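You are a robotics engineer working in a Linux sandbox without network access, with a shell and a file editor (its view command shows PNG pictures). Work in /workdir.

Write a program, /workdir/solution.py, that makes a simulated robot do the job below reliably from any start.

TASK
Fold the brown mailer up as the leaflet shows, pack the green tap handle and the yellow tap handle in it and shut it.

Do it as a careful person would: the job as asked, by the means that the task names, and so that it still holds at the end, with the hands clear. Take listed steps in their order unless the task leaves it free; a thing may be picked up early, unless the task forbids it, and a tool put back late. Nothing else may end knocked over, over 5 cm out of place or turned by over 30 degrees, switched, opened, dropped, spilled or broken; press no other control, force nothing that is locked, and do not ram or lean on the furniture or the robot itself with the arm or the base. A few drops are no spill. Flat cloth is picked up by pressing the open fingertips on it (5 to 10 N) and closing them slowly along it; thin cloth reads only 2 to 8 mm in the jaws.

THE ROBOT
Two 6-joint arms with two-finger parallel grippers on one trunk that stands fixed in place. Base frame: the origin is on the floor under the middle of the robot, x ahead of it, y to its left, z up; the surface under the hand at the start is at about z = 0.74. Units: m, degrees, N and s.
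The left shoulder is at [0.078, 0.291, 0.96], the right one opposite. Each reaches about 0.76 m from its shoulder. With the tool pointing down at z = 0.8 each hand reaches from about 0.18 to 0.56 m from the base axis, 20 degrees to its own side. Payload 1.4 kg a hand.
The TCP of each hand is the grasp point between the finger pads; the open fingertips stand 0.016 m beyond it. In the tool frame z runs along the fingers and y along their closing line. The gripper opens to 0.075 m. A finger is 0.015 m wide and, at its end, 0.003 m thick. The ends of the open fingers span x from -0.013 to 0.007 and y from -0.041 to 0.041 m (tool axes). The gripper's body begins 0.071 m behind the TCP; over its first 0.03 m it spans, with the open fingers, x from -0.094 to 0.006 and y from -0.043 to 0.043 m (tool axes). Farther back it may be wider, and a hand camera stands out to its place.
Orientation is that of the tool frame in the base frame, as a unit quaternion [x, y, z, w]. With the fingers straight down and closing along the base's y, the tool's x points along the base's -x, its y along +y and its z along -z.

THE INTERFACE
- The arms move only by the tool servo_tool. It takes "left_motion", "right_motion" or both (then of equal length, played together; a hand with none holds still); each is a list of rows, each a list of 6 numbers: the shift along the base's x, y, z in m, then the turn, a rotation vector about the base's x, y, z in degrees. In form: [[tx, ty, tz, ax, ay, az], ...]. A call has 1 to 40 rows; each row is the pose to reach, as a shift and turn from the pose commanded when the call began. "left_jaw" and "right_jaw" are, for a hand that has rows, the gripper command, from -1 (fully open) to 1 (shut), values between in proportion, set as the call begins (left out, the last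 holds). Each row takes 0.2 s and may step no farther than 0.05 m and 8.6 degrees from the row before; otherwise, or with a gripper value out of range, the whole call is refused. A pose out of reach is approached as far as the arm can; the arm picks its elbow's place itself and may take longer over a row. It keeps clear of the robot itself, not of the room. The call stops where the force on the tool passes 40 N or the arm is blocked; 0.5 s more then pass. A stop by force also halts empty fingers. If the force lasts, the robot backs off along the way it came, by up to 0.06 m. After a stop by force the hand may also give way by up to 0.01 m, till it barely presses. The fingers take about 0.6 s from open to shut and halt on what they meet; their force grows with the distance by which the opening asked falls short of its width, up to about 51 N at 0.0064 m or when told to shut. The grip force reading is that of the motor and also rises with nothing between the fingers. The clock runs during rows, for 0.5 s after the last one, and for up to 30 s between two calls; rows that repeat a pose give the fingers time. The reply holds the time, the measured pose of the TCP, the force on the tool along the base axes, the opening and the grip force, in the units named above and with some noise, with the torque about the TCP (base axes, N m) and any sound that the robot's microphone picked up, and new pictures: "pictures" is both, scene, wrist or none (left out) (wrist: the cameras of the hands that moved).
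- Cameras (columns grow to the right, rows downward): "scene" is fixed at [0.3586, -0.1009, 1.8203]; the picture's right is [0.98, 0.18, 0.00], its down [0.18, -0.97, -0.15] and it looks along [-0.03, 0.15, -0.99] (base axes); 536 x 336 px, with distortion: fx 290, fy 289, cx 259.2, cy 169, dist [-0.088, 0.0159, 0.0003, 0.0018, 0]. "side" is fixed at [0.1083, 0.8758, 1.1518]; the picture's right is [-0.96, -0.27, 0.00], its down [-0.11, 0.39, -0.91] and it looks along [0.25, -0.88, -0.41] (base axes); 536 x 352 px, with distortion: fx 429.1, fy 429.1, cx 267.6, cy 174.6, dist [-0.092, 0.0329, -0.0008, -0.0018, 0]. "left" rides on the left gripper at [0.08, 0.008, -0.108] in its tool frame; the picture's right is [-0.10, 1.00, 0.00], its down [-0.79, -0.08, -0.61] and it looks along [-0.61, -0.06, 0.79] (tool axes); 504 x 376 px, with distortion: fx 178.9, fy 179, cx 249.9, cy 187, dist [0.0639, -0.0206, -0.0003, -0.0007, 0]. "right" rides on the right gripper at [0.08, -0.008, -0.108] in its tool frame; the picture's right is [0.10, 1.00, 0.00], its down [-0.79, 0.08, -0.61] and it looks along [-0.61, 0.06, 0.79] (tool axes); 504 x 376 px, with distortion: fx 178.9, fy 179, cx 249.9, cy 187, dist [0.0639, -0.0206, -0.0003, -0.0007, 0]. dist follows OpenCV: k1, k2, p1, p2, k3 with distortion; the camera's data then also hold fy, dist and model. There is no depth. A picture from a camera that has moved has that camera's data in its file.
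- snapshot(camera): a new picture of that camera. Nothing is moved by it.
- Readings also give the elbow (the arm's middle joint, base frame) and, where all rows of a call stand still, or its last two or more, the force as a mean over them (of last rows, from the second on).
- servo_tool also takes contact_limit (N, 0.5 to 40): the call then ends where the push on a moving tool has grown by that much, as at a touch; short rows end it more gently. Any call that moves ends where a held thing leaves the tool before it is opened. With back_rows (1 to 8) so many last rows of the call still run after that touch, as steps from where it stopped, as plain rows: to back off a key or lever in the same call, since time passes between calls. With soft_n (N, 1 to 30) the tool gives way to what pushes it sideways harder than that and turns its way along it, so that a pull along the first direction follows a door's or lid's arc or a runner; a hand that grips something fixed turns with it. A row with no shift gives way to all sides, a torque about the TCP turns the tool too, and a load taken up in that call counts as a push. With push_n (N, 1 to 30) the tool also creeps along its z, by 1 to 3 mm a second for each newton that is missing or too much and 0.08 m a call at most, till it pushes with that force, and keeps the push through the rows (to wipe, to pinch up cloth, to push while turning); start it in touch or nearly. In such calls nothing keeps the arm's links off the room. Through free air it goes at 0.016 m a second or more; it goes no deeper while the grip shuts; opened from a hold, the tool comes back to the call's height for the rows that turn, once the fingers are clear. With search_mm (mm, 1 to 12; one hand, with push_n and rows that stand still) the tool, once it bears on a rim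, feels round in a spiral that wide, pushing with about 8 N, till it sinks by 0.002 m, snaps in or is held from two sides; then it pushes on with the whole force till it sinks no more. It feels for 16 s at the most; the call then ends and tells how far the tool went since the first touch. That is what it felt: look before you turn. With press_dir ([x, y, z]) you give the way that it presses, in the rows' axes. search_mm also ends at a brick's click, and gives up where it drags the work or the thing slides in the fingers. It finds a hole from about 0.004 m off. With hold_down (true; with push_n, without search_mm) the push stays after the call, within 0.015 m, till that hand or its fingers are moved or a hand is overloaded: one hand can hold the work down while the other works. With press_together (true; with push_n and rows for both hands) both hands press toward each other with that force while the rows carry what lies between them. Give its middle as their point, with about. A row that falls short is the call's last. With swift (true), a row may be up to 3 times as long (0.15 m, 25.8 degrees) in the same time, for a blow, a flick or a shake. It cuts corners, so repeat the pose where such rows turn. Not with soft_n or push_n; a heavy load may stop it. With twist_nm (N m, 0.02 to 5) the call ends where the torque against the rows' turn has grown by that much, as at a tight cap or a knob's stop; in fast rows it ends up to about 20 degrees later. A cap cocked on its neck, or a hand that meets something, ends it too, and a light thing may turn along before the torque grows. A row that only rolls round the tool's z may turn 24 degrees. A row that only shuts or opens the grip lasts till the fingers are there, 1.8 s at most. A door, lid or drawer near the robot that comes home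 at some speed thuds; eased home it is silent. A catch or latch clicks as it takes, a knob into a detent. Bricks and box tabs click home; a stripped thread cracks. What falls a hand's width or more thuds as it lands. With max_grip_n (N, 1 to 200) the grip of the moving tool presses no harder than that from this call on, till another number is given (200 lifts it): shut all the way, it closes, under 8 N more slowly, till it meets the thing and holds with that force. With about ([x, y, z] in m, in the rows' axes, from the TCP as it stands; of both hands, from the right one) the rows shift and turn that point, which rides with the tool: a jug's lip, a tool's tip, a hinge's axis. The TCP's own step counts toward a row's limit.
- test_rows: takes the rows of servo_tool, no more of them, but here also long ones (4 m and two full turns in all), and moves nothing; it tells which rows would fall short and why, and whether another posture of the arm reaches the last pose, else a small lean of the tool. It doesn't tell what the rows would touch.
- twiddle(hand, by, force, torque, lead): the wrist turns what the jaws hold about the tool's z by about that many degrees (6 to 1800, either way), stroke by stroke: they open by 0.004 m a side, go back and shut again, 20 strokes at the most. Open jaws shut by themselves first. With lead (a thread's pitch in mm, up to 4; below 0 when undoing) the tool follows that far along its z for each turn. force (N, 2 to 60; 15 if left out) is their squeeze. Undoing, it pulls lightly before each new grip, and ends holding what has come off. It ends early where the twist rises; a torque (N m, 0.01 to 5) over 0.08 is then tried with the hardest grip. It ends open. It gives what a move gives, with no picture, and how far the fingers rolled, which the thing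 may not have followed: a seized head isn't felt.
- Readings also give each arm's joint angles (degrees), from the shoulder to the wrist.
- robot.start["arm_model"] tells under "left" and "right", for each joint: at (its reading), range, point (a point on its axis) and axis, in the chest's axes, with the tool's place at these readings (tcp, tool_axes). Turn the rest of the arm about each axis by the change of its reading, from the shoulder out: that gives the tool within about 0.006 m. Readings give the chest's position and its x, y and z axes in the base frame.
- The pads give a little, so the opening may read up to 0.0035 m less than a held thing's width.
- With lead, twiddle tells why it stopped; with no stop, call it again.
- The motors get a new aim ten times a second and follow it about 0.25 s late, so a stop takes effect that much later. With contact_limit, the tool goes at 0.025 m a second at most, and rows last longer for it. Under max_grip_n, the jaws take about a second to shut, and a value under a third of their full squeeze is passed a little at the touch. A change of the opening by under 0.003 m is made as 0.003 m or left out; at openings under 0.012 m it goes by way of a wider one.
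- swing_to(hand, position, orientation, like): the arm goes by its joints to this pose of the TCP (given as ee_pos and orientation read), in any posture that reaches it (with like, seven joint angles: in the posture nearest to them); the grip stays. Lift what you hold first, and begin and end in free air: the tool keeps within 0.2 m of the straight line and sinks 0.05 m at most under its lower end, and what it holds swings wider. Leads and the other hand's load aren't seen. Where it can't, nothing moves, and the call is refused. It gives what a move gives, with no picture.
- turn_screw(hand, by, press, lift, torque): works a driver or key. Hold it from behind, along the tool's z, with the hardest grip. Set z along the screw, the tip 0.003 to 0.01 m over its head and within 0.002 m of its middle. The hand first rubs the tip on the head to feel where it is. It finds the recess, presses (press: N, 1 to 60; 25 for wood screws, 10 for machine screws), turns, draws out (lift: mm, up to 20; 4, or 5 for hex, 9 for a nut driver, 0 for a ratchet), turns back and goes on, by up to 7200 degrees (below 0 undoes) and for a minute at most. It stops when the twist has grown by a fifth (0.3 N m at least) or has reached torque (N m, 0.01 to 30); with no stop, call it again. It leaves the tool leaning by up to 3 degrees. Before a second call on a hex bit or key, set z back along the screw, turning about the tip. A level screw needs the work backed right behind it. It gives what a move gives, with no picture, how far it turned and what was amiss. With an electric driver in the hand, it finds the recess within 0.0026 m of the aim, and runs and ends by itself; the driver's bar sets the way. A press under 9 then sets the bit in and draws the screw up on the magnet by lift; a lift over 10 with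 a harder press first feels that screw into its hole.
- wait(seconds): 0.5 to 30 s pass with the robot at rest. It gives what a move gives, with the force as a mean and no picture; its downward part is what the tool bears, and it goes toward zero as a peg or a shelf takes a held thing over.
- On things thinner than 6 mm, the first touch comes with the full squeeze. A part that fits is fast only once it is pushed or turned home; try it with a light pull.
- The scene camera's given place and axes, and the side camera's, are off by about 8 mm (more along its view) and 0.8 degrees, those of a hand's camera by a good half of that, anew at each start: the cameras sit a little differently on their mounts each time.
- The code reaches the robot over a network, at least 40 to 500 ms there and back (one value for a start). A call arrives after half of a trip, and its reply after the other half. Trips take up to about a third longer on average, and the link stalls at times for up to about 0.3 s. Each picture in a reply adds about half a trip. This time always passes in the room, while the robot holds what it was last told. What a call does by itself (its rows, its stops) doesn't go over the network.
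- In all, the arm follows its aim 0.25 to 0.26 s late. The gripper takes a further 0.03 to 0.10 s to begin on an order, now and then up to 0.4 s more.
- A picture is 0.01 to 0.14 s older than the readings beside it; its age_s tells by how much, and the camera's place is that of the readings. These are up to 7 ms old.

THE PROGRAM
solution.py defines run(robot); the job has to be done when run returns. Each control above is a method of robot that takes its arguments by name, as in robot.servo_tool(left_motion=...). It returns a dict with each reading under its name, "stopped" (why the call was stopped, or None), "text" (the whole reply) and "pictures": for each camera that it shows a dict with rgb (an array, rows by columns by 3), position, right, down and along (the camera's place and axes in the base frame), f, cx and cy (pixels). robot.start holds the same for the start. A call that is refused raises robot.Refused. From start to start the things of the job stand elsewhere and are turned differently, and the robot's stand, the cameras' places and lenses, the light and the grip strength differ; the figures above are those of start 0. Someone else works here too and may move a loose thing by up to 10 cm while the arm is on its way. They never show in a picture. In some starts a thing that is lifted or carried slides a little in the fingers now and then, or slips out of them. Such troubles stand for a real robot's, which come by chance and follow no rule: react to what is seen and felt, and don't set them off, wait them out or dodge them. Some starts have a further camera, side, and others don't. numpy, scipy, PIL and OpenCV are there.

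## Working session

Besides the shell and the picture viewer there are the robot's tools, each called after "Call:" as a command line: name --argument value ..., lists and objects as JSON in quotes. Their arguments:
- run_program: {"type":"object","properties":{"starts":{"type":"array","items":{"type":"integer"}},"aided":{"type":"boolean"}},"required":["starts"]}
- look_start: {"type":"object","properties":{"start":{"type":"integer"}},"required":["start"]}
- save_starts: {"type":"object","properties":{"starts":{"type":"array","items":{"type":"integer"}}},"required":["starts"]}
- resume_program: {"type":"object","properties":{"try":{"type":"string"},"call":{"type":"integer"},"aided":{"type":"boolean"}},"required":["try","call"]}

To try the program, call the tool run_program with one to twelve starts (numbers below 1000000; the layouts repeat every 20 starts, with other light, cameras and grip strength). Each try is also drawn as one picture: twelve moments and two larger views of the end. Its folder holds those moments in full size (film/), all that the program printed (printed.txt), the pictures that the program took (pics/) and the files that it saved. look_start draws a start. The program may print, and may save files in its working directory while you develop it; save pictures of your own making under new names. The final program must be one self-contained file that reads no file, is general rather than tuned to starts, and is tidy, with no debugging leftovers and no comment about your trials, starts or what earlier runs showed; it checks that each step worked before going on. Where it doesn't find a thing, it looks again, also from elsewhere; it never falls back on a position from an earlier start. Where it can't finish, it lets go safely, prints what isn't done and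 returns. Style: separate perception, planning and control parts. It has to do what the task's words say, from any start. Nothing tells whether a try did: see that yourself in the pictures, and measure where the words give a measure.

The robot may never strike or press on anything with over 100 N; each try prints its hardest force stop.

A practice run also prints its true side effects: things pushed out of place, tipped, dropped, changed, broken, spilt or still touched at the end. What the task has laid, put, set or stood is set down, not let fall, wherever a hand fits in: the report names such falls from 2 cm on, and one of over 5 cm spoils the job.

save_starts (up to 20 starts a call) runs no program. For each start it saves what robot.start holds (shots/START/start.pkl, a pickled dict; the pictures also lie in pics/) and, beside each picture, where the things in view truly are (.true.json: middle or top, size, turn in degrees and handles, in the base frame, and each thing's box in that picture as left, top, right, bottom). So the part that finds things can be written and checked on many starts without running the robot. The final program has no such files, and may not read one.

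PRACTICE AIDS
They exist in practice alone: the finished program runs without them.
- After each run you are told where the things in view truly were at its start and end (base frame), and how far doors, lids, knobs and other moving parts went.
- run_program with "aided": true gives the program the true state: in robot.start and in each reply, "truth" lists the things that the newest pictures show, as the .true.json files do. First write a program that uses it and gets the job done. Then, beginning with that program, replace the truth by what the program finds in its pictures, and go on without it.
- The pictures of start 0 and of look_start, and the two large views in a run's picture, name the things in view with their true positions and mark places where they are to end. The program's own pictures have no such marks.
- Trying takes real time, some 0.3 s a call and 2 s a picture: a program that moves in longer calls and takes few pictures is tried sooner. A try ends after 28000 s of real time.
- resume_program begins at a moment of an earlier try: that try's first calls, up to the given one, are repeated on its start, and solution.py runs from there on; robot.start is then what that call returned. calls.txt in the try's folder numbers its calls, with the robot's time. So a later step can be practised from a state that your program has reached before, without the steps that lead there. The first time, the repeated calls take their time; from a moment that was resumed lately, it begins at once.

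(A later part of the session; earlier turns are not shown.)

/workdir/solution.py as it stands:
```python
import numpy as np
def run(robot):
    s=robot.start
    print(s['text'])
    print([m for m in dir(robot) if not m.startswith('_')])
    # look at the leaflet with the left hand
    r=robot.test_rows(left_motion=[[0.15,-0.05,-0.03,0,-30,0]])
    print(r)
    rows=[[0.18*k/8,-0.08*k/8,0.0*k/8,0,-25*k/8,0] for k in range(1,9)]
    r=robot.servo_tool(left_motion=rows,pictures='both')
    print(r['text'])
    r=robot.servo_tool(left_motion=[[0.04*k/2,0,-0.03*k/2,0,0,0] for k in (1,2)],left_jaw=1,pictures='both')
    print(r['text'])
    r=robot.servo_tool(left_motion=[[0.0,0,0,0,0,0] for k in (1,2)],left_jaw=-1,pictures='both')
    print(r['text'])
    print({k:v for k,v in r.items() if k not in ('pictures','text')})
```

```bash
cd /workdir; ls -R runs/002_start0; cat runs/002_start0/calls.txt; cut -c1-600 runs/002_start0/printed.txt | sed -n 20,120p; python3 -c "
from PIL import Image
import glob
f=sorted(glob.glob('runs/002_start0/pics/*left.png'));print(f)
im=Image.open(f[-1]).rotate(180); im.resize((im.width*3,im.height*3),Image.LANCZOS).save(f'v/left.png')
"
```

```text
runs/002_start0:
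calls.txt
film
film.png
pics
printed.txt
solution.py

runs/002_start0/film:
00_0s.png
01_0s.png
02_3s.png
03_3s.png
04_3s.png
05_4s.png
06_4s.png
07_6s.png
08_6s.png
09_6s.png
10_7s.png
11_7s.png

runs/002_start0/pics:
000_left.json
000_left.png
000_right.json
000_right.png
000_scene.json
000_scene.png
000_side.json
000_side.png
002_left.json
002_left.png
002_scene.json
002_scene.png
003_left.json
003_left.png
003_scene.json
003_scene.png
004_left.json
004_left.png
004_scene.json
004_scene.png
1 0.2 s test_rows
2 2.6 s servo_tool
3 4.2 s servo_tool
4 6.3 s servo_tool
['Refused', 'start']
{'stopped': None, 'text': 'every row is in reach', 'every row is in reach': '', 'truth': [{'name': 'brown mailer', 'centre': [0.266, 0.028, 0.741], 'size': [0.206, 0.103, 0.003], 'yaw': -76.0, 'tilt': 0, 'foot_top_z': [0.74, 0.743]}, {'name': 'green tap handle', 'centre': [0.395, 0.402, 0.749], 'size': [0.15, 0.038, 0.018], 'yaw': 145.0, 'tilt': 0, 'foot_top_z': [0.74, 0.758]}, {'name': 'brown mailer inside', 'top': [0.27, 0.029, 0.743], 'size': [0.162, 0.076], 'yaw': -76.0}, {'name': 'yellow tap handle', 'centre': [0.473, -0.236, 0.749], 'size': [0.15, 0.038, 0.018], 'yaw': -28.0, 'tilt': 0, 
time_s: 2.6
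left_ee_pos: [0.4719, 0.0744, 0.9781]
left_orientation: [0.007, 0.979, -0.008, 0.205]
left_wrist_force: [-5.2, 4.0, -2.4]
left_moment: [-0.03, 0.08, -0.04]
left_gripper_width: 0.075
left_grasp_force: 0.1
left_joint angles: [30.0, 34.4, 0.0, 60.3, 64.0, 100.6, 27.2]
left_elbow: [0.207, 0.2149, 1.178]
right_ee_pos: [0.2841, -0.432, 0.9757]
right_orientation: [0.005, 1.0, 0.001, -0.01]
right_wrist_force: [-0.1, -0.7, -1.0]
right_moment: [0.02, -0.02, 0.03]
right_gripper_width: 0.075
right_grasp_force: 0.1
right_joint angles: [-26.0, 6.9, 0.0, 98.5, 75.7, 90.5, -25.4]
right_elbow: [0.1061, -0.3229, 1.222]
left joints allow a turn about the tool's z of: [150.0, -90.0]
chest position: [-0.0001, 0.0002, 0.96]
chest axes: [[1.0, 0.0, 0.0], [0.0, 1.0, 0.0], [0.0, 0.0, 1.0]]
time_s: 4.2
left_ee_pos: [0.5147, 0.0714, 0.948]
left_orientation: [-0.001, 0.977, -0.005, 0.213]
left_wrist_force: [-7.2, 3.7, -3.6]
left_moment: [0.0, 0.0, 0.05]
left_gripper_width: 0.0
left_grasp_force: 35.2
left_joint angles: [28.1, 44.4, 0.0, 50.8, 62.6, 100.9, 26.1]
left_elbow: [0.2408, 0.2038, 1.1492]
right_ee_pos: [0.2841, -0.4319, 0.9757]
right_orientation: [0.005, 1.0, 0.001, -0.01]
right_wrist_force: [0.2, 0.1, -0.6]
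right_moment: [0.01, 0.02, 0.03]
right_gripper_width: 0.075
right_grasp_force: 0.1
right_joint angles: [-26.0, 6.9, 0.0, 98.5, 75.7, 90.5, -25.4]
right_elbow: [0.1061, -0.3229, 1.222]
left joints allow a turn about the tool's z of: [150.0, -90.0]
chest position: [-0.0, 0.0002, 0.96]
chest axes: [[1.0, 0.0, -0.0001], [0.0, 1.0, 0.0], [0.0001, 0.0, 1.0]]
time_s: 6.3
left_ee_pos: [0.5163, 0.0707, 0.95]
left_orientation: [0.0, 0.976, -0.005, 0.217]
left_wrist_force: [-3.0, 1.9, -1.1]
left_mean force: [-4.17, 2.64, -1.43]
left_moment: [-0.04, 0.0, 0.06]
left_gripper_width: 0.075
left_grasp_force: 0.1
left_joint angles: [28.1, 44.5, 0.0, 50.2, 62.6, 101.0, 25.9]
left_elbow: [0.2409, 0.203, 1.1479]
right_ee_pos: [0.2841, -0.432, 0.9757]
right_orientation: [0.005, 1.0, 0.001, -0.01]
right_wrist_force: [-0.2, 0.7, 0.1]
right_mean force: [-0.09, -0.1, 0.02]
right_moment: [0.04, -0.01, -0.01]
right_gripper_width: 0.075
right_grasp_force: 0.1
right_joint angles: [-26.0, 6.9, 0.0, 98.5, 75.7, 90.5, -25.4]
right_elbow: [0.1061, -0.3229, 1.222]
left joints allow a turn about the tool's z of: [150.0, -90.0]
chest position: [-0.0001, 0.0002, 0.96]
chest axes: [[1.0, 0.0, 0.0], [0.0, 1.0, 0.0], [0.0, 0.0, 1.0]]
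{'stopped': None, 'time_s': 6.3, 'left_ee_pos': [0.5163, 0.0707, 0.95], 'left_orientation': [0.0, 0.976, -0.005, 0.217], 'left_wrist_force': [-3.0, 1.9, -1.1], 'left_mean force': [-4.17, 2.64, -1.43], 'left_moment': [-0.04, 0.0, 0.06], 'left_gripper_width': 0.075, 'left_grasp_force': 0.1, 'left_joint angles': [28.1, 44.5, 0.0, 50.2, 62.6, 101.0, 25.9], 'left_elbow': [0.2409, 0.203, 1.1479], 'right_ee_pos': [0.2841, -0.432, 0.9757], 'right_orientation': [0.005, 1.0, 0.001, -0.01], 'right_wrist_force': [-0.2, 0.7, 0.1], 'right_mean force': [-0.09, -0.1, 0.02], 'right_moment': [0.04, -0.01, -0.01
['runs/002_start0/pics/000_left.png', 'runs/002_start0/pics/002_left.png', 'runs/002_start0/pics/003_left.png', 'runs/002_start0/pics/004_left.png']
```

View /workdir/runs/002_start0/film.png

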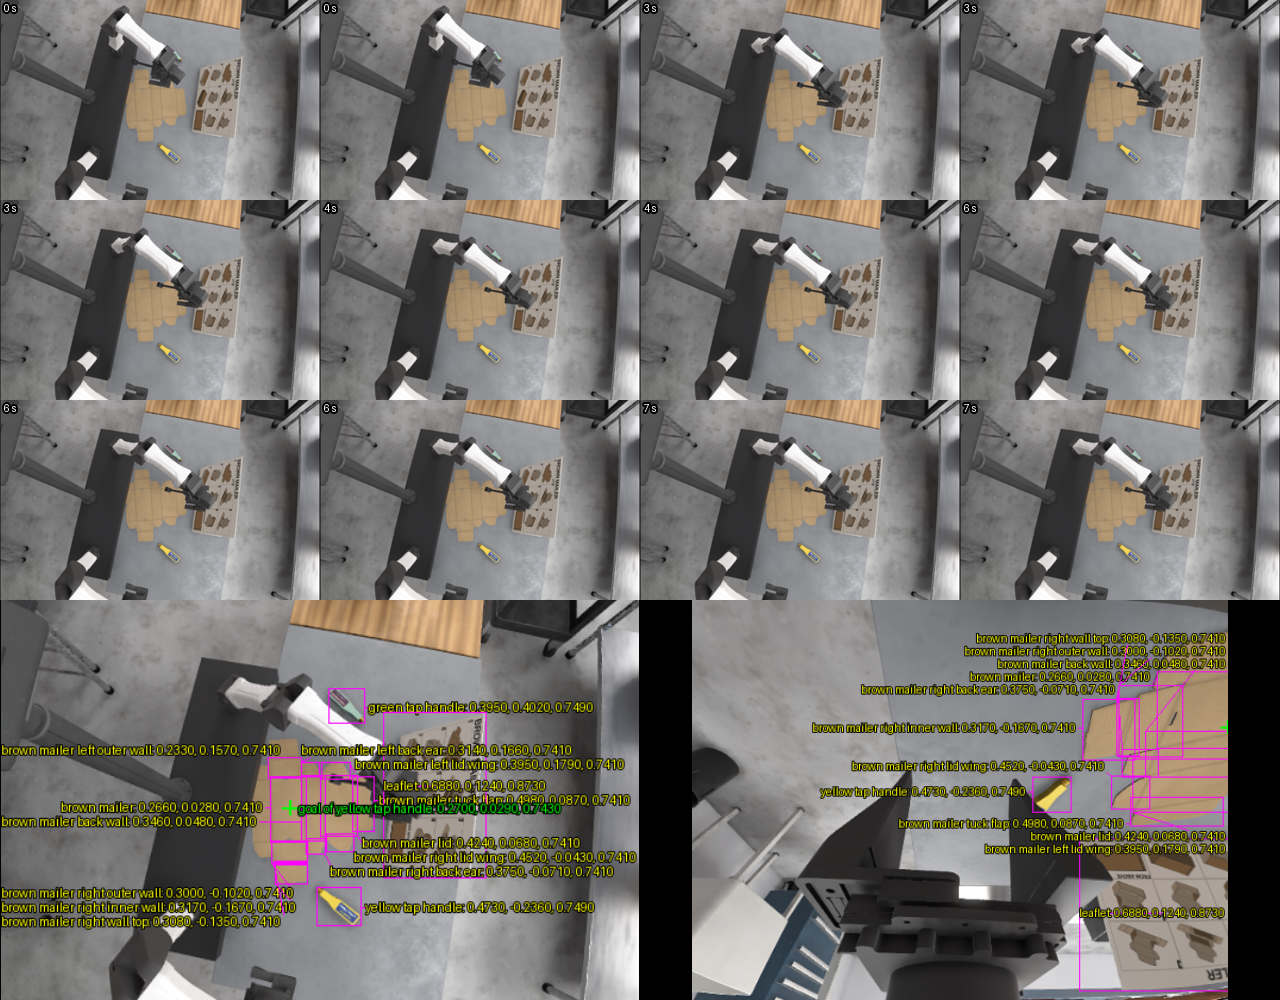

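View /workdir/v/left.png

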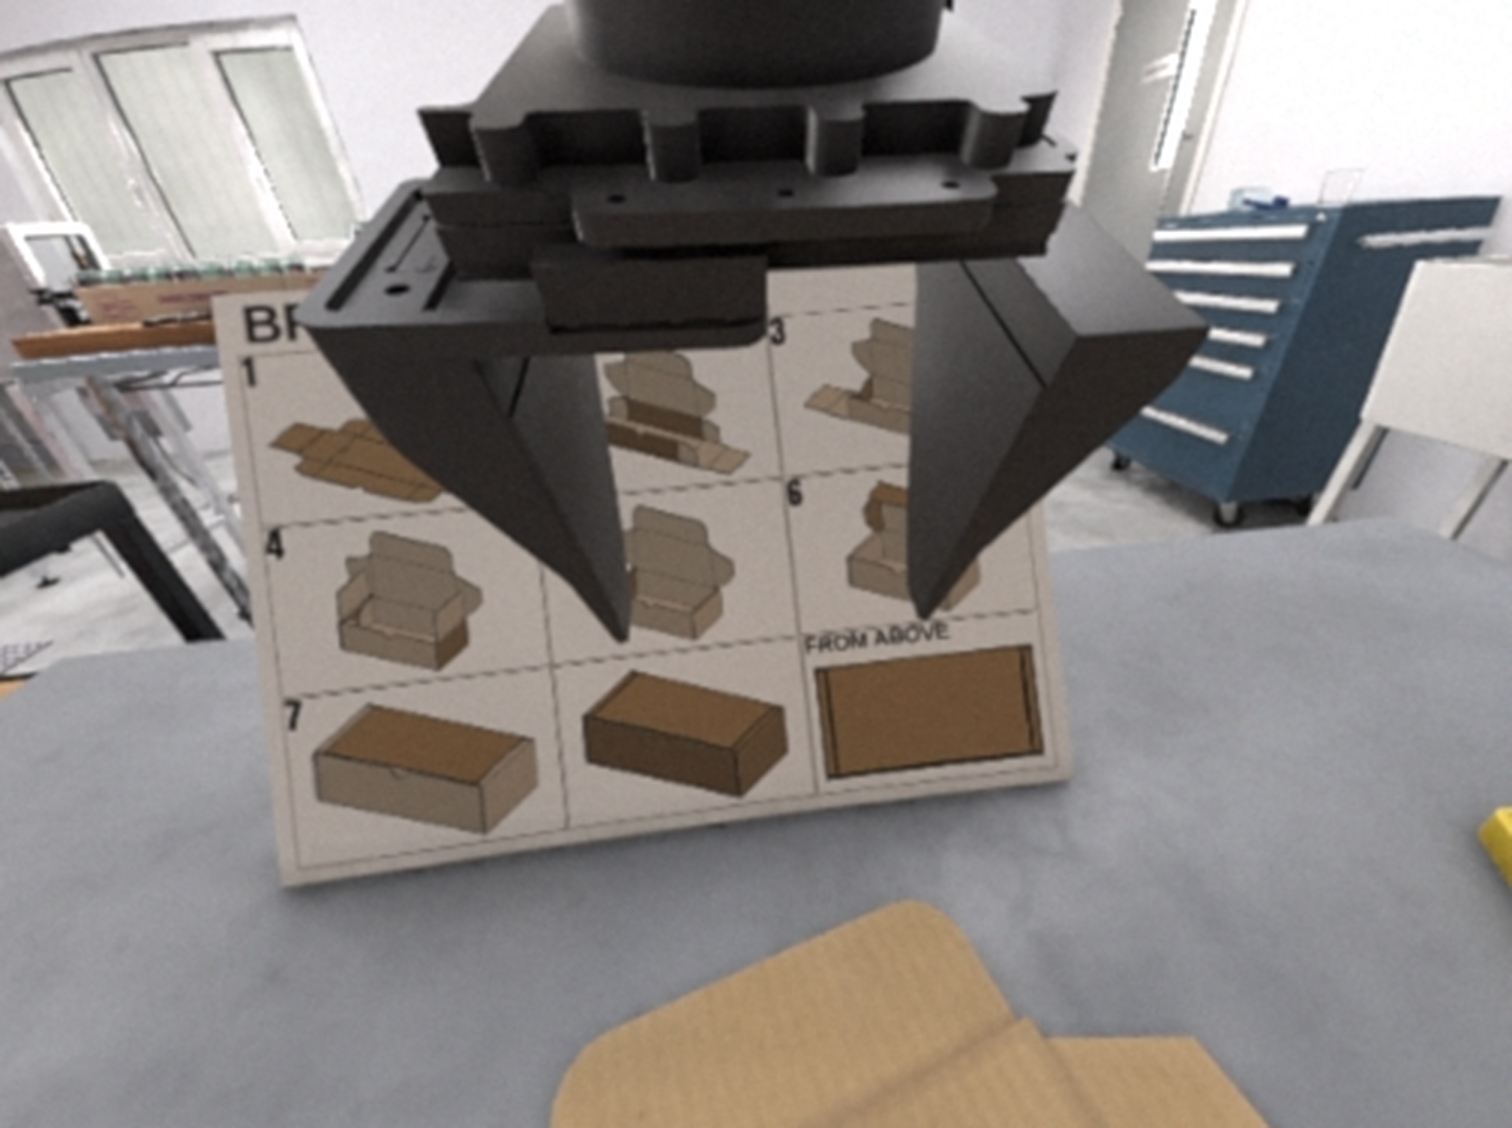

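```bash
mkdir -p /workdir/dev; cd /workdir; cat > dev/lib0.py <<'E'
import numpy as np, pickle, os, time
from scipy.spatial.transform import Rotation as Rot, Slerp
np.set_printoptions(precision=3,suppress=True,linewidth=200)
def rv(v): return Rot.from_rotvec(np.radians(v)).as_matrix()
def Rx(a): return rv([a,0,0])
def Ry(a): return rv([0,a,0])
def Rz(a): return rv([0,0,a])
DOWN=np.diag([-1.,1,-1])
class Bot:
    def __init__(s,robot):
        s.r=robot; s.last=robot.start; s.cmd={h:s.meas(h) for h in('left','right')}; s.log=[]
    def meas(s,h):
        return np.array(s.last[h+'_ee_pos']),Rot.from_quat(s.last[h+'_orientation']).as_matrix()
    def path(s,h,way,step,rstep):
        p0,R0=s.cmd[h]; out=[]
        for p,R in way:
            p=np.array(p,float); d=Rot.from_matrix(R@R0.T).as_rotvec()
            n=max(1,int(np.ceil(max(np.linalg.norm(p-p0)/step,np.degrees(np.linalg.norm(d))/rstep))))
            for k in range(1,n+1): out.append((p0+(p-p0)*k/n,Rot.from_rotvec(d*k/n).as_matrix()@R0))
            p0,R0=p,R
        return out
    def go(s,left=None,right=None,step=0.03,rstep=7,lj=None,rj=None,**kw):
        P={h:s.path(h,w,step,rstep) for h,w in(('left',left),('right',right)) if w is not None}
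        n=max(len(p) for p in P.values())
        for h in P: P[h]+=[P[h][-1]]*(n-len(P[h]))
        for i in range(0,n,40):
            a=dict(kw)
            if i+40<n: a.pop('pictures',None)
            for h in P:
                p0,R0=s.cmd[h]
                a[h+'_motion']=[list(p-p0)+list(np.degrees(Rot.from_matrix(R@R0.T).as_rotvec())) for p,R in P[h][i:i+40]]
                s.cmd[h]=P[h][i:i+40][-1]
            if lj is not None: a['left_jaw']=lj
            if rj is not None: a['right_jaw']=rj
            s.last=s.r.servo_tool(**a)
            s.keep(s.last,a)
            if s.last['stopped']:
                print('STOP',s.last['stopped'])
                for h in P: s.cmd[h]=s.meas(h)
                break
        return s.last
    def keep(s,r,a=None): s.log.append(dict(r,args=a,cmd=dict(s.cmd)))
    def snap(s,c):
        r=s.r.snapshot(camera=c); s.keep(r); return r
    def save(s): pickle.dump(s.log,open('log.pkl','wb'))
E
cat > dev/e1.py <<'E'
def run(robot):
    b=Bot(robot)
    print(os.getcwd(),os.listdir('.'),os.path.exists('/workdir/dev/lib0.py'))
    p=[0.2,0.58,1.0]
    b.go(left=[([0.33,0.45,1.0],Rz(50)@DOWN),(p,Rz(50)@DOWN)])
    for j in(-1,1):
      for a in([15,60,105,150] if j<0 else [150,105,60,15]):
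        r=b.go(left=[(p,Rz(a)@DOWN)]*3,lj=j)
        q,R=b.meas('left'); print(a,q-p,np.degrees(Rot.from_matrix(R@(Rz(a)@DOWN).T).as_rotvec()),r['left_joint angles'])
        b.snap('side')
    b.snap('left')
    b.save()
E
cat dev/lib0.py dev/e1.py > solution.py
```

```text
(no output)
```

Call:
run_program --starts '[0]'

```text
start 0: the program ran to its end; ended at 30 s after 18 calls; force stops 0; side effects: none; picture: runs/003_start0/film.png
truly, at the start (base frame, m): brown mailer middle [0.266, 0.028, 0.741], turned -76.0 degrees; green tap handle middle [0.395, 0.402, 0.749], turned 145.0 degrees; brown mailer inside top [0.27, 0.029, 0.743], turned -76.0 degrees; yellow tap handle middle [0.473, -0.236, 0.749], turned -28.0 degrees; brown mailer left back ear middle [0.314, 0.166, 0.741], turned to 0.0 degrees (shut 90.0, open 0.0); brown mailer left outer wall middle [0.233, 0.157, 0.741], turned to -0.0 degrees (shut 90.0, open 0.0); brown mailer left wall top middle [0.225, 0.19, 0.741], turned to -0.0 degrees (shut 90.0, open 0.0); brown mailer left lid wing middle [0.395, 0.179, 0.741], turned to 0.0 degrees (shut 90.0, open 0.0); brown mailer left inner wall middle [0.216, 0.222, 0.741], turned to -0.0 degrees (shut 90.0, open 0.0); brown mailer back wall middle [0.346, 0.048, 0.741], turned to -0.0 degrees (shut 90.0, open 0.0); brown mailer left front ear middle [0.158, 0.126, 0.741], turned to -0.0 degrees (shut 90.0, open 0.0); brown mailer lid middle [0.424, 0.068, 0.741], turned to -0.0 degrees (shut 90.0, open 0.0); brown mailer front wall middle [0.187, 0.007, 0.741], turned to 0.0 degrees (shut 90.0, open 0.0); brown mailer tuck flap middle [0.498, 0.087, 0.741], turned to -0.0 degrees (shut 90.0, open 0.0); brown mailer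 right back ear middle [0.375, -0.071, 0.741], turned to 0.0 degrees (shut 90.0, open 0.0); brown mailer right lid wing middle [0.452, -0.043, 0.741], turned to 0.0 degrees (shut 90.0, open 0.0)
truly, at the end (base frame, m): brown mailer middle [0.266, 0.028, 0.741], turned -76.0 degrees; green tap handle middle [0.395, 0.402, 0.749], turned 145.0 degrees; brown mailer inside top [0.27, 0.029, 0.743], turned -76.0 degrees; yellow tap handle middle [0.473, -0.236, 0.749], turned -28.0 degrees; brown mailer right inner wall middle [0.317, -0.167, 0.741], turned to -0.0 degrees (shut 90.0, open 0.0); brown mailer right wall top middle [0.308, -0.135, 0.741], turned to -0.0 degrees (shut 90.0, open 0.0); brown mailer right front ear middle [0.219, -0.111, 0.741], turned to -0.0 degrees (shut 90.0, open 0.0); brown mailer right outer wall middle [0.3, -0.102, 0.741], turned to -0.0 degrees (shut 90.0, open 0.0); brown mailer left inner wall middle [0.216, 0.222, 0.741], turned to -0.0 degrees (shut 90.0, open 0.0); brown mailer right back ear middle [0.375, -0.071, 0.741], turned to 0.0 degrees (shut 90.0, open 0.0)
truly, parts that move: brown mailer left back ear turns from 90 (shut) to 0 (open) degrees: 0 at the start, 0 to 0 on the way, 0 at the end; brown mailer left outer wall turns from 90 (shut) to 0 (open) degrees: -0 at the start, -0 to -0 on the way, -0 at the end; brown mailer left wall top turns from 90 (shut) to 0 (open) degrees: -0 at the start, -0 to -0 on the way, -0 at the end; brown mailer left lid wing turns from 90 (shut) to 0 (open) degrees: 0 at the start, 0 to 0 on the way, 0 at the end; brown mailer left inner wall turns from 90 (shut) to 0 (open) degrees: -0 at the start, -0 to -0 on the way, -0 at the end; brown mailer back wall turns from 90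 (shut) to 0 (open) degrees: -0 at the start, -0 to -0 on the way, -0 at the end; brown mailer left front ear turns from 90 (shut) to 0 (open) degrees: -0 at the start, -0 to -0 on the way, -0 at the end; brown mailer lid turns from 90 (shut) to 0 (open) degrees: -0 at the start, -0 to -0 on the way, -0 at the end
/workdir/runs/003_start0 ['.link', 'solution.py', 'printed.txt', 'pics'] True
15 [-0.002  0.004 -0.004] [-0.317  0.652  1.212] [-58.4, 17.3, 0.0, 81.1, 82.3, 90.4, -42.2]
60 [ 0.    -0.003  0.   ] [ 0.611  0.088 -1.434] [-62.4, 18.0, 0.0, 78.9, 82.5, 90.3, -3.9]
105 [ 0.002  0.003 -0.003] [-0.224  0.461 -1.353] [-67.8, 18.1, 0.0, 79.7, 82.6, 90.3, 35.8]
150 [ 0.001  0.    -0.004] [-0.907  0.599 -1.434] [-71.1, 11.6, 0.0, 88.2, 81.3, 90.3, 77.6]
150 [ 0.    -0.    -0.004] [-0.656  0.651 -1.103] [-71.0, 11.3, 0.0, 88.5, 81.1, 90.4, 77.9]
105 [-0.004 -0.     0.   ] [0.552 0.154 1.421] [-68.8, 15.9, 0.0, 81.8, 81.9, 90.3, 37.6]
60 [-0.003 -0.001  0.   ] [ 0.668 -0.011  1.436] [-63.3, 18.1, 0.0, 78.7, 82.5, 90.3, -2.0]
15 [-0.     0.005 -0.004] [-0.43   0.637  1.438] [-58.3, 17.6, 0.0, 80.6, 82.4, 90.3, -41.8]
```

```bash
cd /workdir; cat > dev/sheet.py <<'E'
import sys,glob
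from PIL import Image,ImageDraw
def sheet(files,cols,scale=1,crop=None,out='/workdir/v/s.png',rot=False):
    ims=[]
    for f in files:
        im=Image.open(f).convert('RGB')
        if rot and ('left' in f or 'right' in f): im=im.rotate(180)
        if crop: im=im.crop(crop)
        im=im.resize((int(im.width*scale),int(im.height*scale)),Image.LANCZOS)
        ImageDraw.Draw(im).text((3,3),f.split('/')[-1][:-4],fill=(255,0,0)); ims.append(im)
    w=max(i.width for i in ims);h=max(i.height for i in ims)
    W=Image.new('RGB',(w*cols,h*((len(ims)+cols-1)//cols)))
    for k,i in enumerate(ims): W.paste(i,(w*(k%cols),h*(k//cols)))
    W.save(out)
if __name__=='__main__':
    a=sys.argv[1:]
    fs=[f for p in a[2:] for f in sorted(glob.glob(p))]
    sheet(fs,int(a[0]),float(a[1]))
E
python3 dev/sheet.py 3 1.2 'runs/003_start0/pics/0[01][1-9]_side.png'; ls runs/003_start0/pics runs/003_start0
```

```text
runs/003_start0:
calls.txt
film
film.png
log.pkl
pics
printed.txt
solution.py

runs/003_start0/pics:
000_left.json
000_left.png
000_right.json
000_right.png
000_scene.json
000_scene.png
000_side.json
000_side.png
004_side.json
004_side.png
006_side.json
006_side.png
009_side.json
009_side.png
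011_side.json
011_side.png
014_side.json
014_side.png
016_side.json
016_side.png
019_side.json
019_side.png
021_side.json
021_side.png
022_left.json
022_left.png
```

View /workdir/v/s.png

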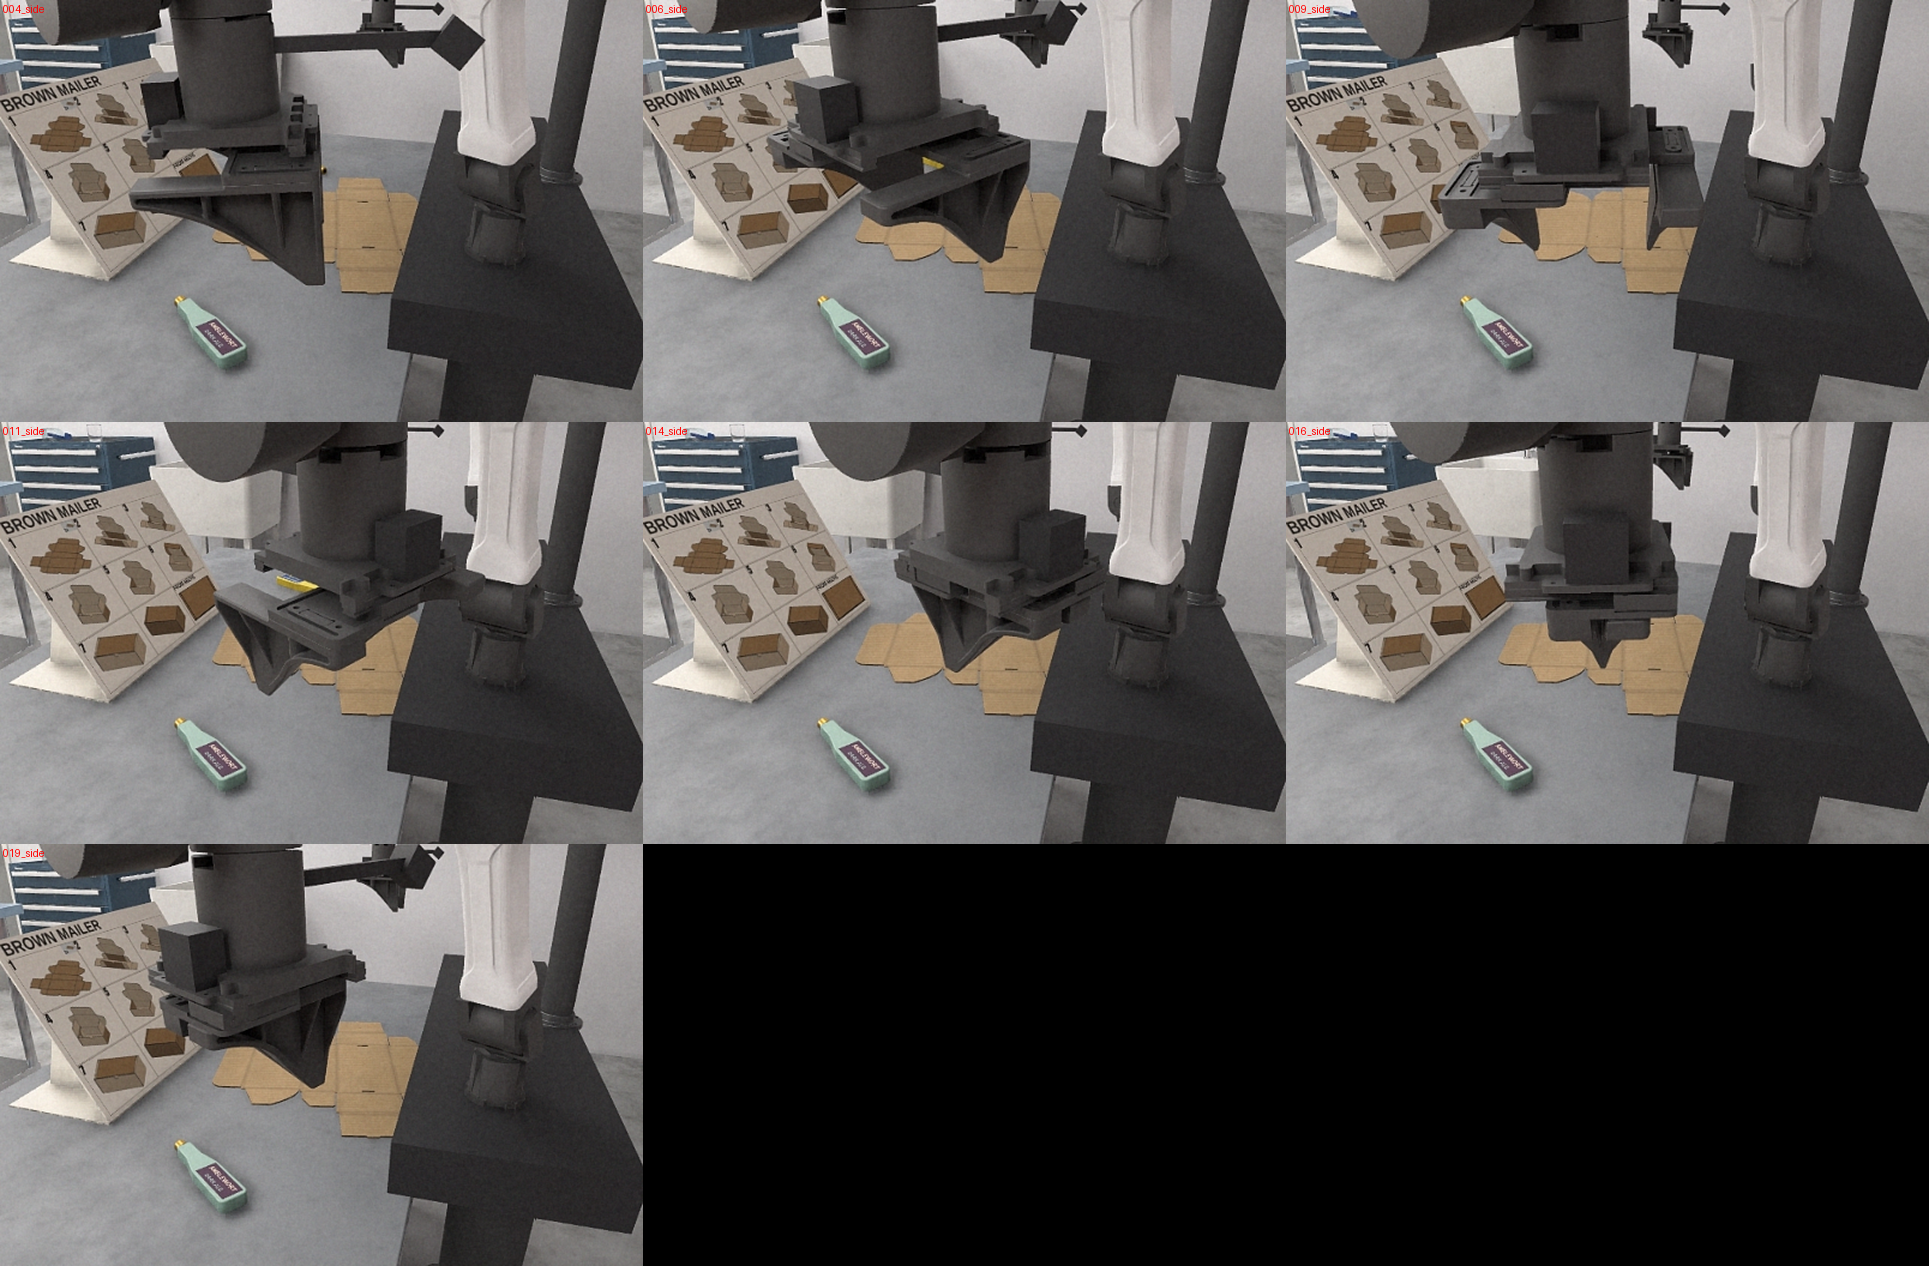

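```bash
cd /workdir; cat > dev/e1.py <<'E'
def run(robot):
    b=Bot(robot)
    c=np.array(robot.start['pictures']['side']['position'])
    p=np.array([0.2,0.60,0.985])
    los=p+[0,0,0.03]-c; los/=np.linalg.norm(los)
    z=np.array([0,0,-1.])-los*(-los[2]); z/=np.linalg.norm(z)
    def R(a):
        y=-los; x=np.cross(y,z); return np.stack([x,y,z],1)@Rz(-a)
    b.go(left=[([0.33,0.45,1.0],Rz(50)@DOWN),(p,Rz(50)@DOWN)])
    for j,a in((-1,0),(1,0),(1,90),(-1,90),(-1,-90),(1,-90)):
        r=b.go(left=[(p,R(a))]*3,lj=j)
        q,Q=b.meas('left'); print(a,q-p,np.degrees(Rot.from_matrix(Q@R(a).T).as_rotvec()),r['left_joint angles'])
        b.snap('side')
    b.snap('left')
    b.save()
E
cat dev/lib0.py dev/e1.py > solution.py
```

```text
(no output)
```

Call:
run_program --starts '[0]'

```text
start 0: the program ran to its end; ended at 27 s after 14 calls; force stops 0; side effects: none; picture: runs/004_start0/film.png
truly, at the start (base frame, m): brown mailer middle [0.266, 0.028, 0.741], turned -76.0 degrees; green tap handle middle [0.395, 0.402, 0.749], turned 145.0 degrees; brown mailer inside top [0.27, 0.029, 0.743], turned -76.0 degrees; yellow tap handle middle [0.473, -0.236, 0.749], turned -28.0 degrees; brown mailer left back ear middle [0.314, 0.166, 0.741], turned to 0.0 degrees (shut 90.0, open 0.0); brown mailer left outer wall middle [0.233, 0.157, 0.741], turned to -0.0 degrees (shut 90.0, open 0.0); brown mailer left wall top middle [0.225, 0.19, 0.741], turned to -0.0 degrees (shut 90.0, open 0.0); brown mailer left lid wing middle [0.395, 0.179, 0.741], turned to 0.0 degrees (shut 90.0, open 0.0); brown mailer left inner wall middle [0.216, 0.222, 0.741], turned to -0.0 degrees (shut 90.0, open 0.0); brown mailer back wall middle [0.346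, 0.048, 0.741], turned to -0.0 degrees (shut 90.0, open 0.0); brown mailer left front ear middle [0.158, 0.126, 0.741], turned to -0.0 degrees (shut 90.0, open 0.0); brown mailer lid middle [0.424, 0.068, 0.741], turned to -0.0 degrees (shut 90.0, open 0.0); brown mailer front wall middle [0.187, 0.007, 0.741], turned to 0.0 degrees (shut 90.0, open 0.0); brown mailer tuck flap middle [0.498, 0.087, 0.741], turned to -0.0 degrees (shut 90.0, open 0.0); brown mailer right back ear middle [0.375, -0.071, 0.741], turned to 0.0 degrees (shut 90.0, open 0.0); brown mailer right lid wing middle [0.452, -0.043, 0.741], turned to 0.0 degrees (shut 90.0, open 0.0)
truly, at the end (base frame, m): brown mailer middle [0.266, 0.028, 0.741], turned -76.0 degrees; green tap handle middle [0.395, 0.402, 0.749], turned 145.0 degrees; brown mailer inside top [0.27, 0.029, 0.743], turned -76.0 degrees; yellow tap handle middle [0.473, -0.236, 0.749], turned -28.0 degrees; brown mailer right inner wall middle [0.317, -0.167, 0.741], turned to -0.0 degrees (shut 90.0, open 0.0); brown mailer right wall top middle [0.308, -0.135, 0.741], turned to -0.0 degrees (shut 90.0, open 0.0); brown mailer right front ear middle [0.219, -0.111, 0.741], turned to -0.0 degrees (shut 90.0, open 0.0); brown mailer right outer wall middle [0.3, -0.102, 0.741], turned to -0.0 degrees (shut 90.0, open 0.0); brown mailer left inner wall middle [0.216, 0.222, 0.741], turned to -0.0 degrees (shut 90.0, open 0.0); brown mailer right back ear middle [0.375, -0.071, 0.741], turned to 0.0 degrees (shut 90.0, open 0.0)
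truly, parts that move: brown mailer left back ear turns from 90 (shut) to 0 (open) degrees: 0 at the start, 0 to 0 on the way, 0 at the end; brown mailer left outer wall turns from 90 (shut) to 0 (open) degrees: -0 at the start, -0 to -0 on the way, -0 at the end; brown mailer left wall top turns from 90 (shut) to 0 (open) degrees: -0 at the start, -0 to -0 on the way, -0 at the end; brown mailer left lid wing turns from 90 (shut) to 0 (open) degrees: 0 at the start, 0 to 0 on the way, 0 at the end; brown mailer left inner wall turns from 90 (shut) to 0 (open) degrees: -0 at the start, -0 to -0 on the way, -0 at the end; brown mailer back wall turns from 90 (shut) to 0 (open) degrees: -0 at the start, -0 to -0 on the way, -0 at the end; brown mailer left front ear turns from 90 (shut) to 0 (open) degrees: -0 at the start, -0 to -0 on the way, -0 at the end; brown mailer lid turns from 90 (shut) to 0 (open) degrees: -0 at the start, -0 to -0 on the way, -0 at the end
0 [ 0.001 -0.    -0.005] [-1.474 -0.515  0.781] [-50.8, 7.7, 0.0, 99.9, 59.4, 110.0, -33.9]
0 [ 0.    -0.001 -0.005] [-1.257 -0.455  0.662] [-50.8, 7.4, 0.0, 100.3, 59.2, 110.2, -34.0]
90 [-0.    -0.    -0.002] [-0.615  1.232 -1.169] [-60.7, 4.0, 0.0, 99.8, 59.4, 108.8, 43.4]
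90 [-0.     0.    -0.002] [-0.603  1.162 -0.857] [-60.7, 4.0, 0.0, 99.9, 59.3, 108.8, 43.7]
-90 [ 0.004 -0.001 -0.002] [-0.253 -2.147  4.808] [-47.3, -3.5, 0.0, 115.1, 56.4, 111.2, -115.9]
-90 [ 0.003 -0.001 -0.003] [-0.458 -1.6    4.092] [-47.4, -3.5, 0.0, 115.3, 56.4, 111.2, -116.8]
```

```bash
cd /workdir; cat > dev/grid.py <<'E'
import pickle,numpy as np,cv2
from scipy.spatial.transform import Rotation as Rot
L=pickle.load(open('runs/004_start0/log.pkl','rb'))
def proj(c,P):
    R=np.stack([c['right'],c['down'],c['along']]); Q=(P-c['position'])@R.T
    K=np.array([[c['f'],0,c['cx']],[0,c['fy'],c['cy']],[0,0,1]])
    return cv2.projectPoints(Q.reshape(-1,3),np.zeros(3),np.zeros(3),K,np.array(c['dist']))[0].reshape(P.shape[:-1]+(2,))
out=[];k=0
for i,r in enumerate(L):
    if 'side' in r.get('pictures',{}):
        c=r['pictures']['side']; q=L[i-1]; p=np.array(q['left_ee_pos']);R=Rot.from_quat(q['left_orientation']).as_matrix()
        S=3; a=np.arange(-110*S,100*S)/S/1000; z=np.arange(-170*S,40*S)/S/1000
        A,Z=np.meshgrid(a,z)
        T=np.stack([A,0*A+(0.0375 if k==0 else 0),Z],-1) if k<2 else np.stack([0*A,A,Z],-1)
        uv=proj(c,T@R.T+p).astype(np.float32)
        im=cv2.remap(c['rgb'],uv[...,0],uv[...,1],cv2.INTER_CUBIC); im=(255*(im/255.)**0.55).astype(np.uint8)
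        for g in range(-110,100,10):
            im[:,(g+110)*S]=im[:,(g+110)*S]*0.6+np.array([255,0,0] if g==0 else [0,255,255])*0.4
            if g%20==0: cv2.putText(im,str(g),((g+110)*S-8,620),0,0.35,(255,0,0))
        for g in range(-170,40,10):
            im[(g+170)*S]=im[(g+170)*S]*0.6+np.array([255,0,0] if g==0 else [0,255,255])*0.4
            cv2.putText(im,str(g),(0,(g+170)*S),0,0.35,(255,0,0))
        out.append(im);k+=1
cv2.imwrite('v/s.png',np.vstack([np.hstack(out[:3]),np.hstack(out[3:])])[...,::-1])
E
python3 dev/grid.py
```

```text
(no output)
```

View /workdir/v/s.png

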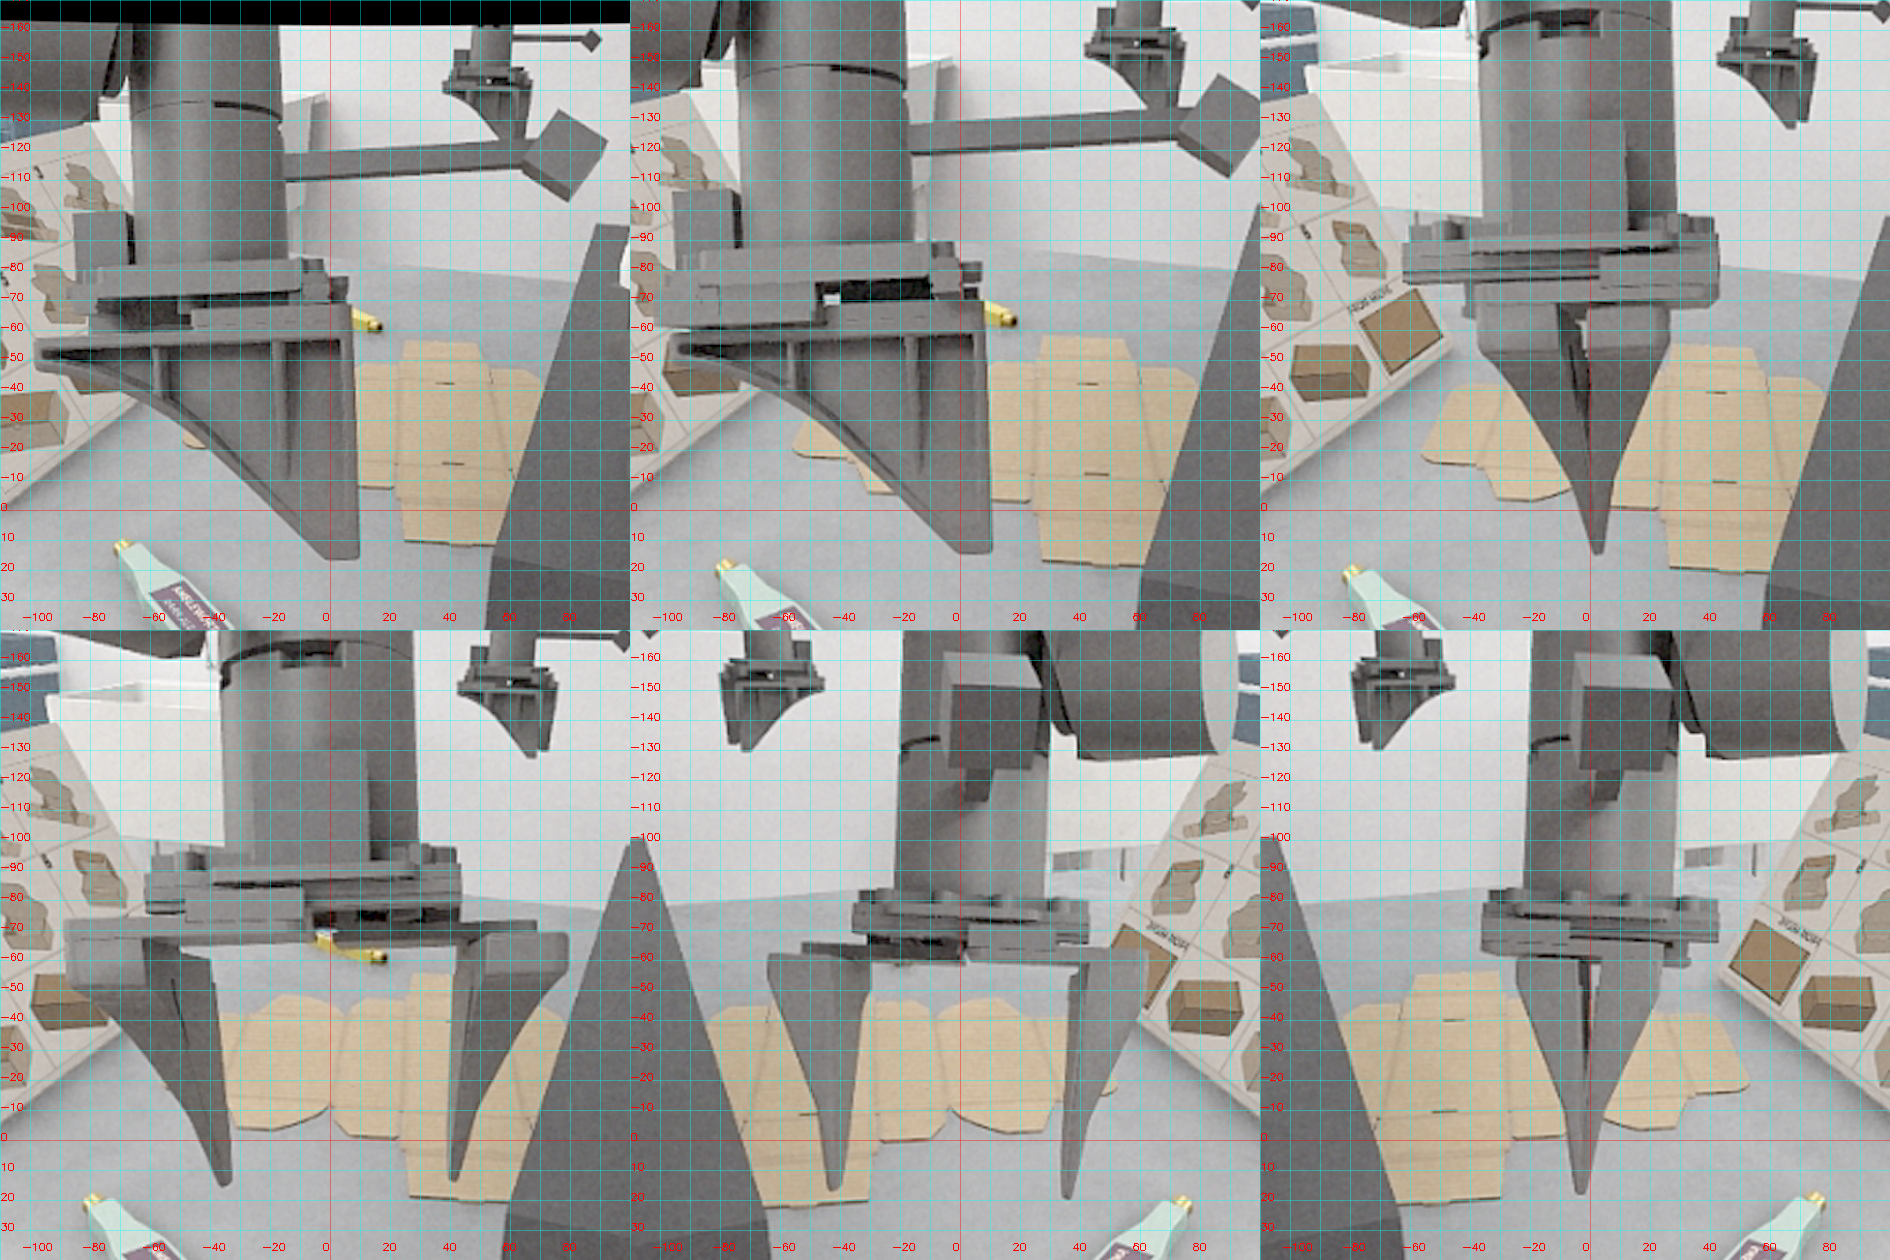

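```bash
cd /workdir; cat >> dev/lib0.py <<'E'
def truth(r):
    return {t['name'].replace('brown mailer ',''):t for t in r.get('truth',[])}
AB={'back wall':'B','front wall':'F','lid':'lid','tuck flap':'tuck'}
for s_,S_ in(('left','L'),('right','R')):
    AB.update({s_+' back ear':S_+'be',s_+' front ear':S_+'fe',s_+' outer wall':S_+'o',s_+' wall top':S_+'t',s_+' inner wall':S_+'i',s_+' lid wing':S_+'w'})
def angles(r):
    T=truth(r); m=T.get('brown mailer')
    s=' '.join(f"{AB[k]}={T[k]['now']:.0f}" for k in AB if k in T and abs(T[k]['now'])>0.6)
    return s+(f" M={m['centre']},{m['yaw']},t{m['tilt']}" if m else '')
def frame(robot):
    m=truth(robot.start)['brown mailer']; return np.array(m['centre'][:2]+[0.74]),Rz(m['yaw']+90)
def tool(z,x):
    z=np.array(z,float);z/=np.linalg.norm(z);x=np.array(x,float);x=x-z*(x@z);x/=np.linalg.norm(x)
    return np.stack([x,np.cross(z,x),z],1)
S=lambda a:np.sin(np.radians(a))
C=lambda a:np.cos(np.radians(a))
E
cat > dev/e2.py <<'E'
def run(robot):
    b=Bot(robot); c,M=frame(robot)
    def P(p,R,pt=(0,0,16)): return (c+M@np.array(p)/1000-M@R@np.array(pt)/1000,M@R)
    def rep(tag,h,pt=(0,0,16)):
        p,R=b.meas(h); r=b.last
        print(tag,h,np.round(M.T@(p+R@np.array(pt)/1000-c)*1000,1),'F',r[h+'_wrist_force'],'w',r[h+'_gripper_width'],angles(r))
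    R=tool([0,-S(50),-C(50)],[-1,0,0]); pt=(0,37.5,16)
    print(R)
    if (R@pt)[2]>(R@(0,-37.5,16))[2]: pt=(0,-37.5,16)
    b.go(left=[P([0,255,150],R,pt)],right=[P([0,-200,200],DOWN)],rj=1)
    b.go(left=[P([0,255,30],R,pt)],right=[P([0,0,200],DOWN),P([0,0,30],DOWN)],pictures='both'); rep('above','right');rep('above','left',pt)
    for z in(15,10,5,0,-5,-10):
        b.go(right=[P([0,0,z],DOWN)]*3,left=[P([0,255,max(z,-5)],R,pt)]*3); rep(z,'right');rep(z,'left',pt)
    for v in(245,235,230,225,220):
        b.go(left=[P([0,v,-3],R,pt)]*2,pictures='both' if v in(235,220) else 'none');rep(v,'left',pt)
    for a in(2,4,7,10,15,25):
        b.go(left=[P([0,103.5+116*C(a),116*S(a)],R,pt)]*2,pictures='both');rep(a,'left',pt)
    b.save()
E
cat dev/lib0.py dev/e2.py > solution.py
```

```text
(no output)
```

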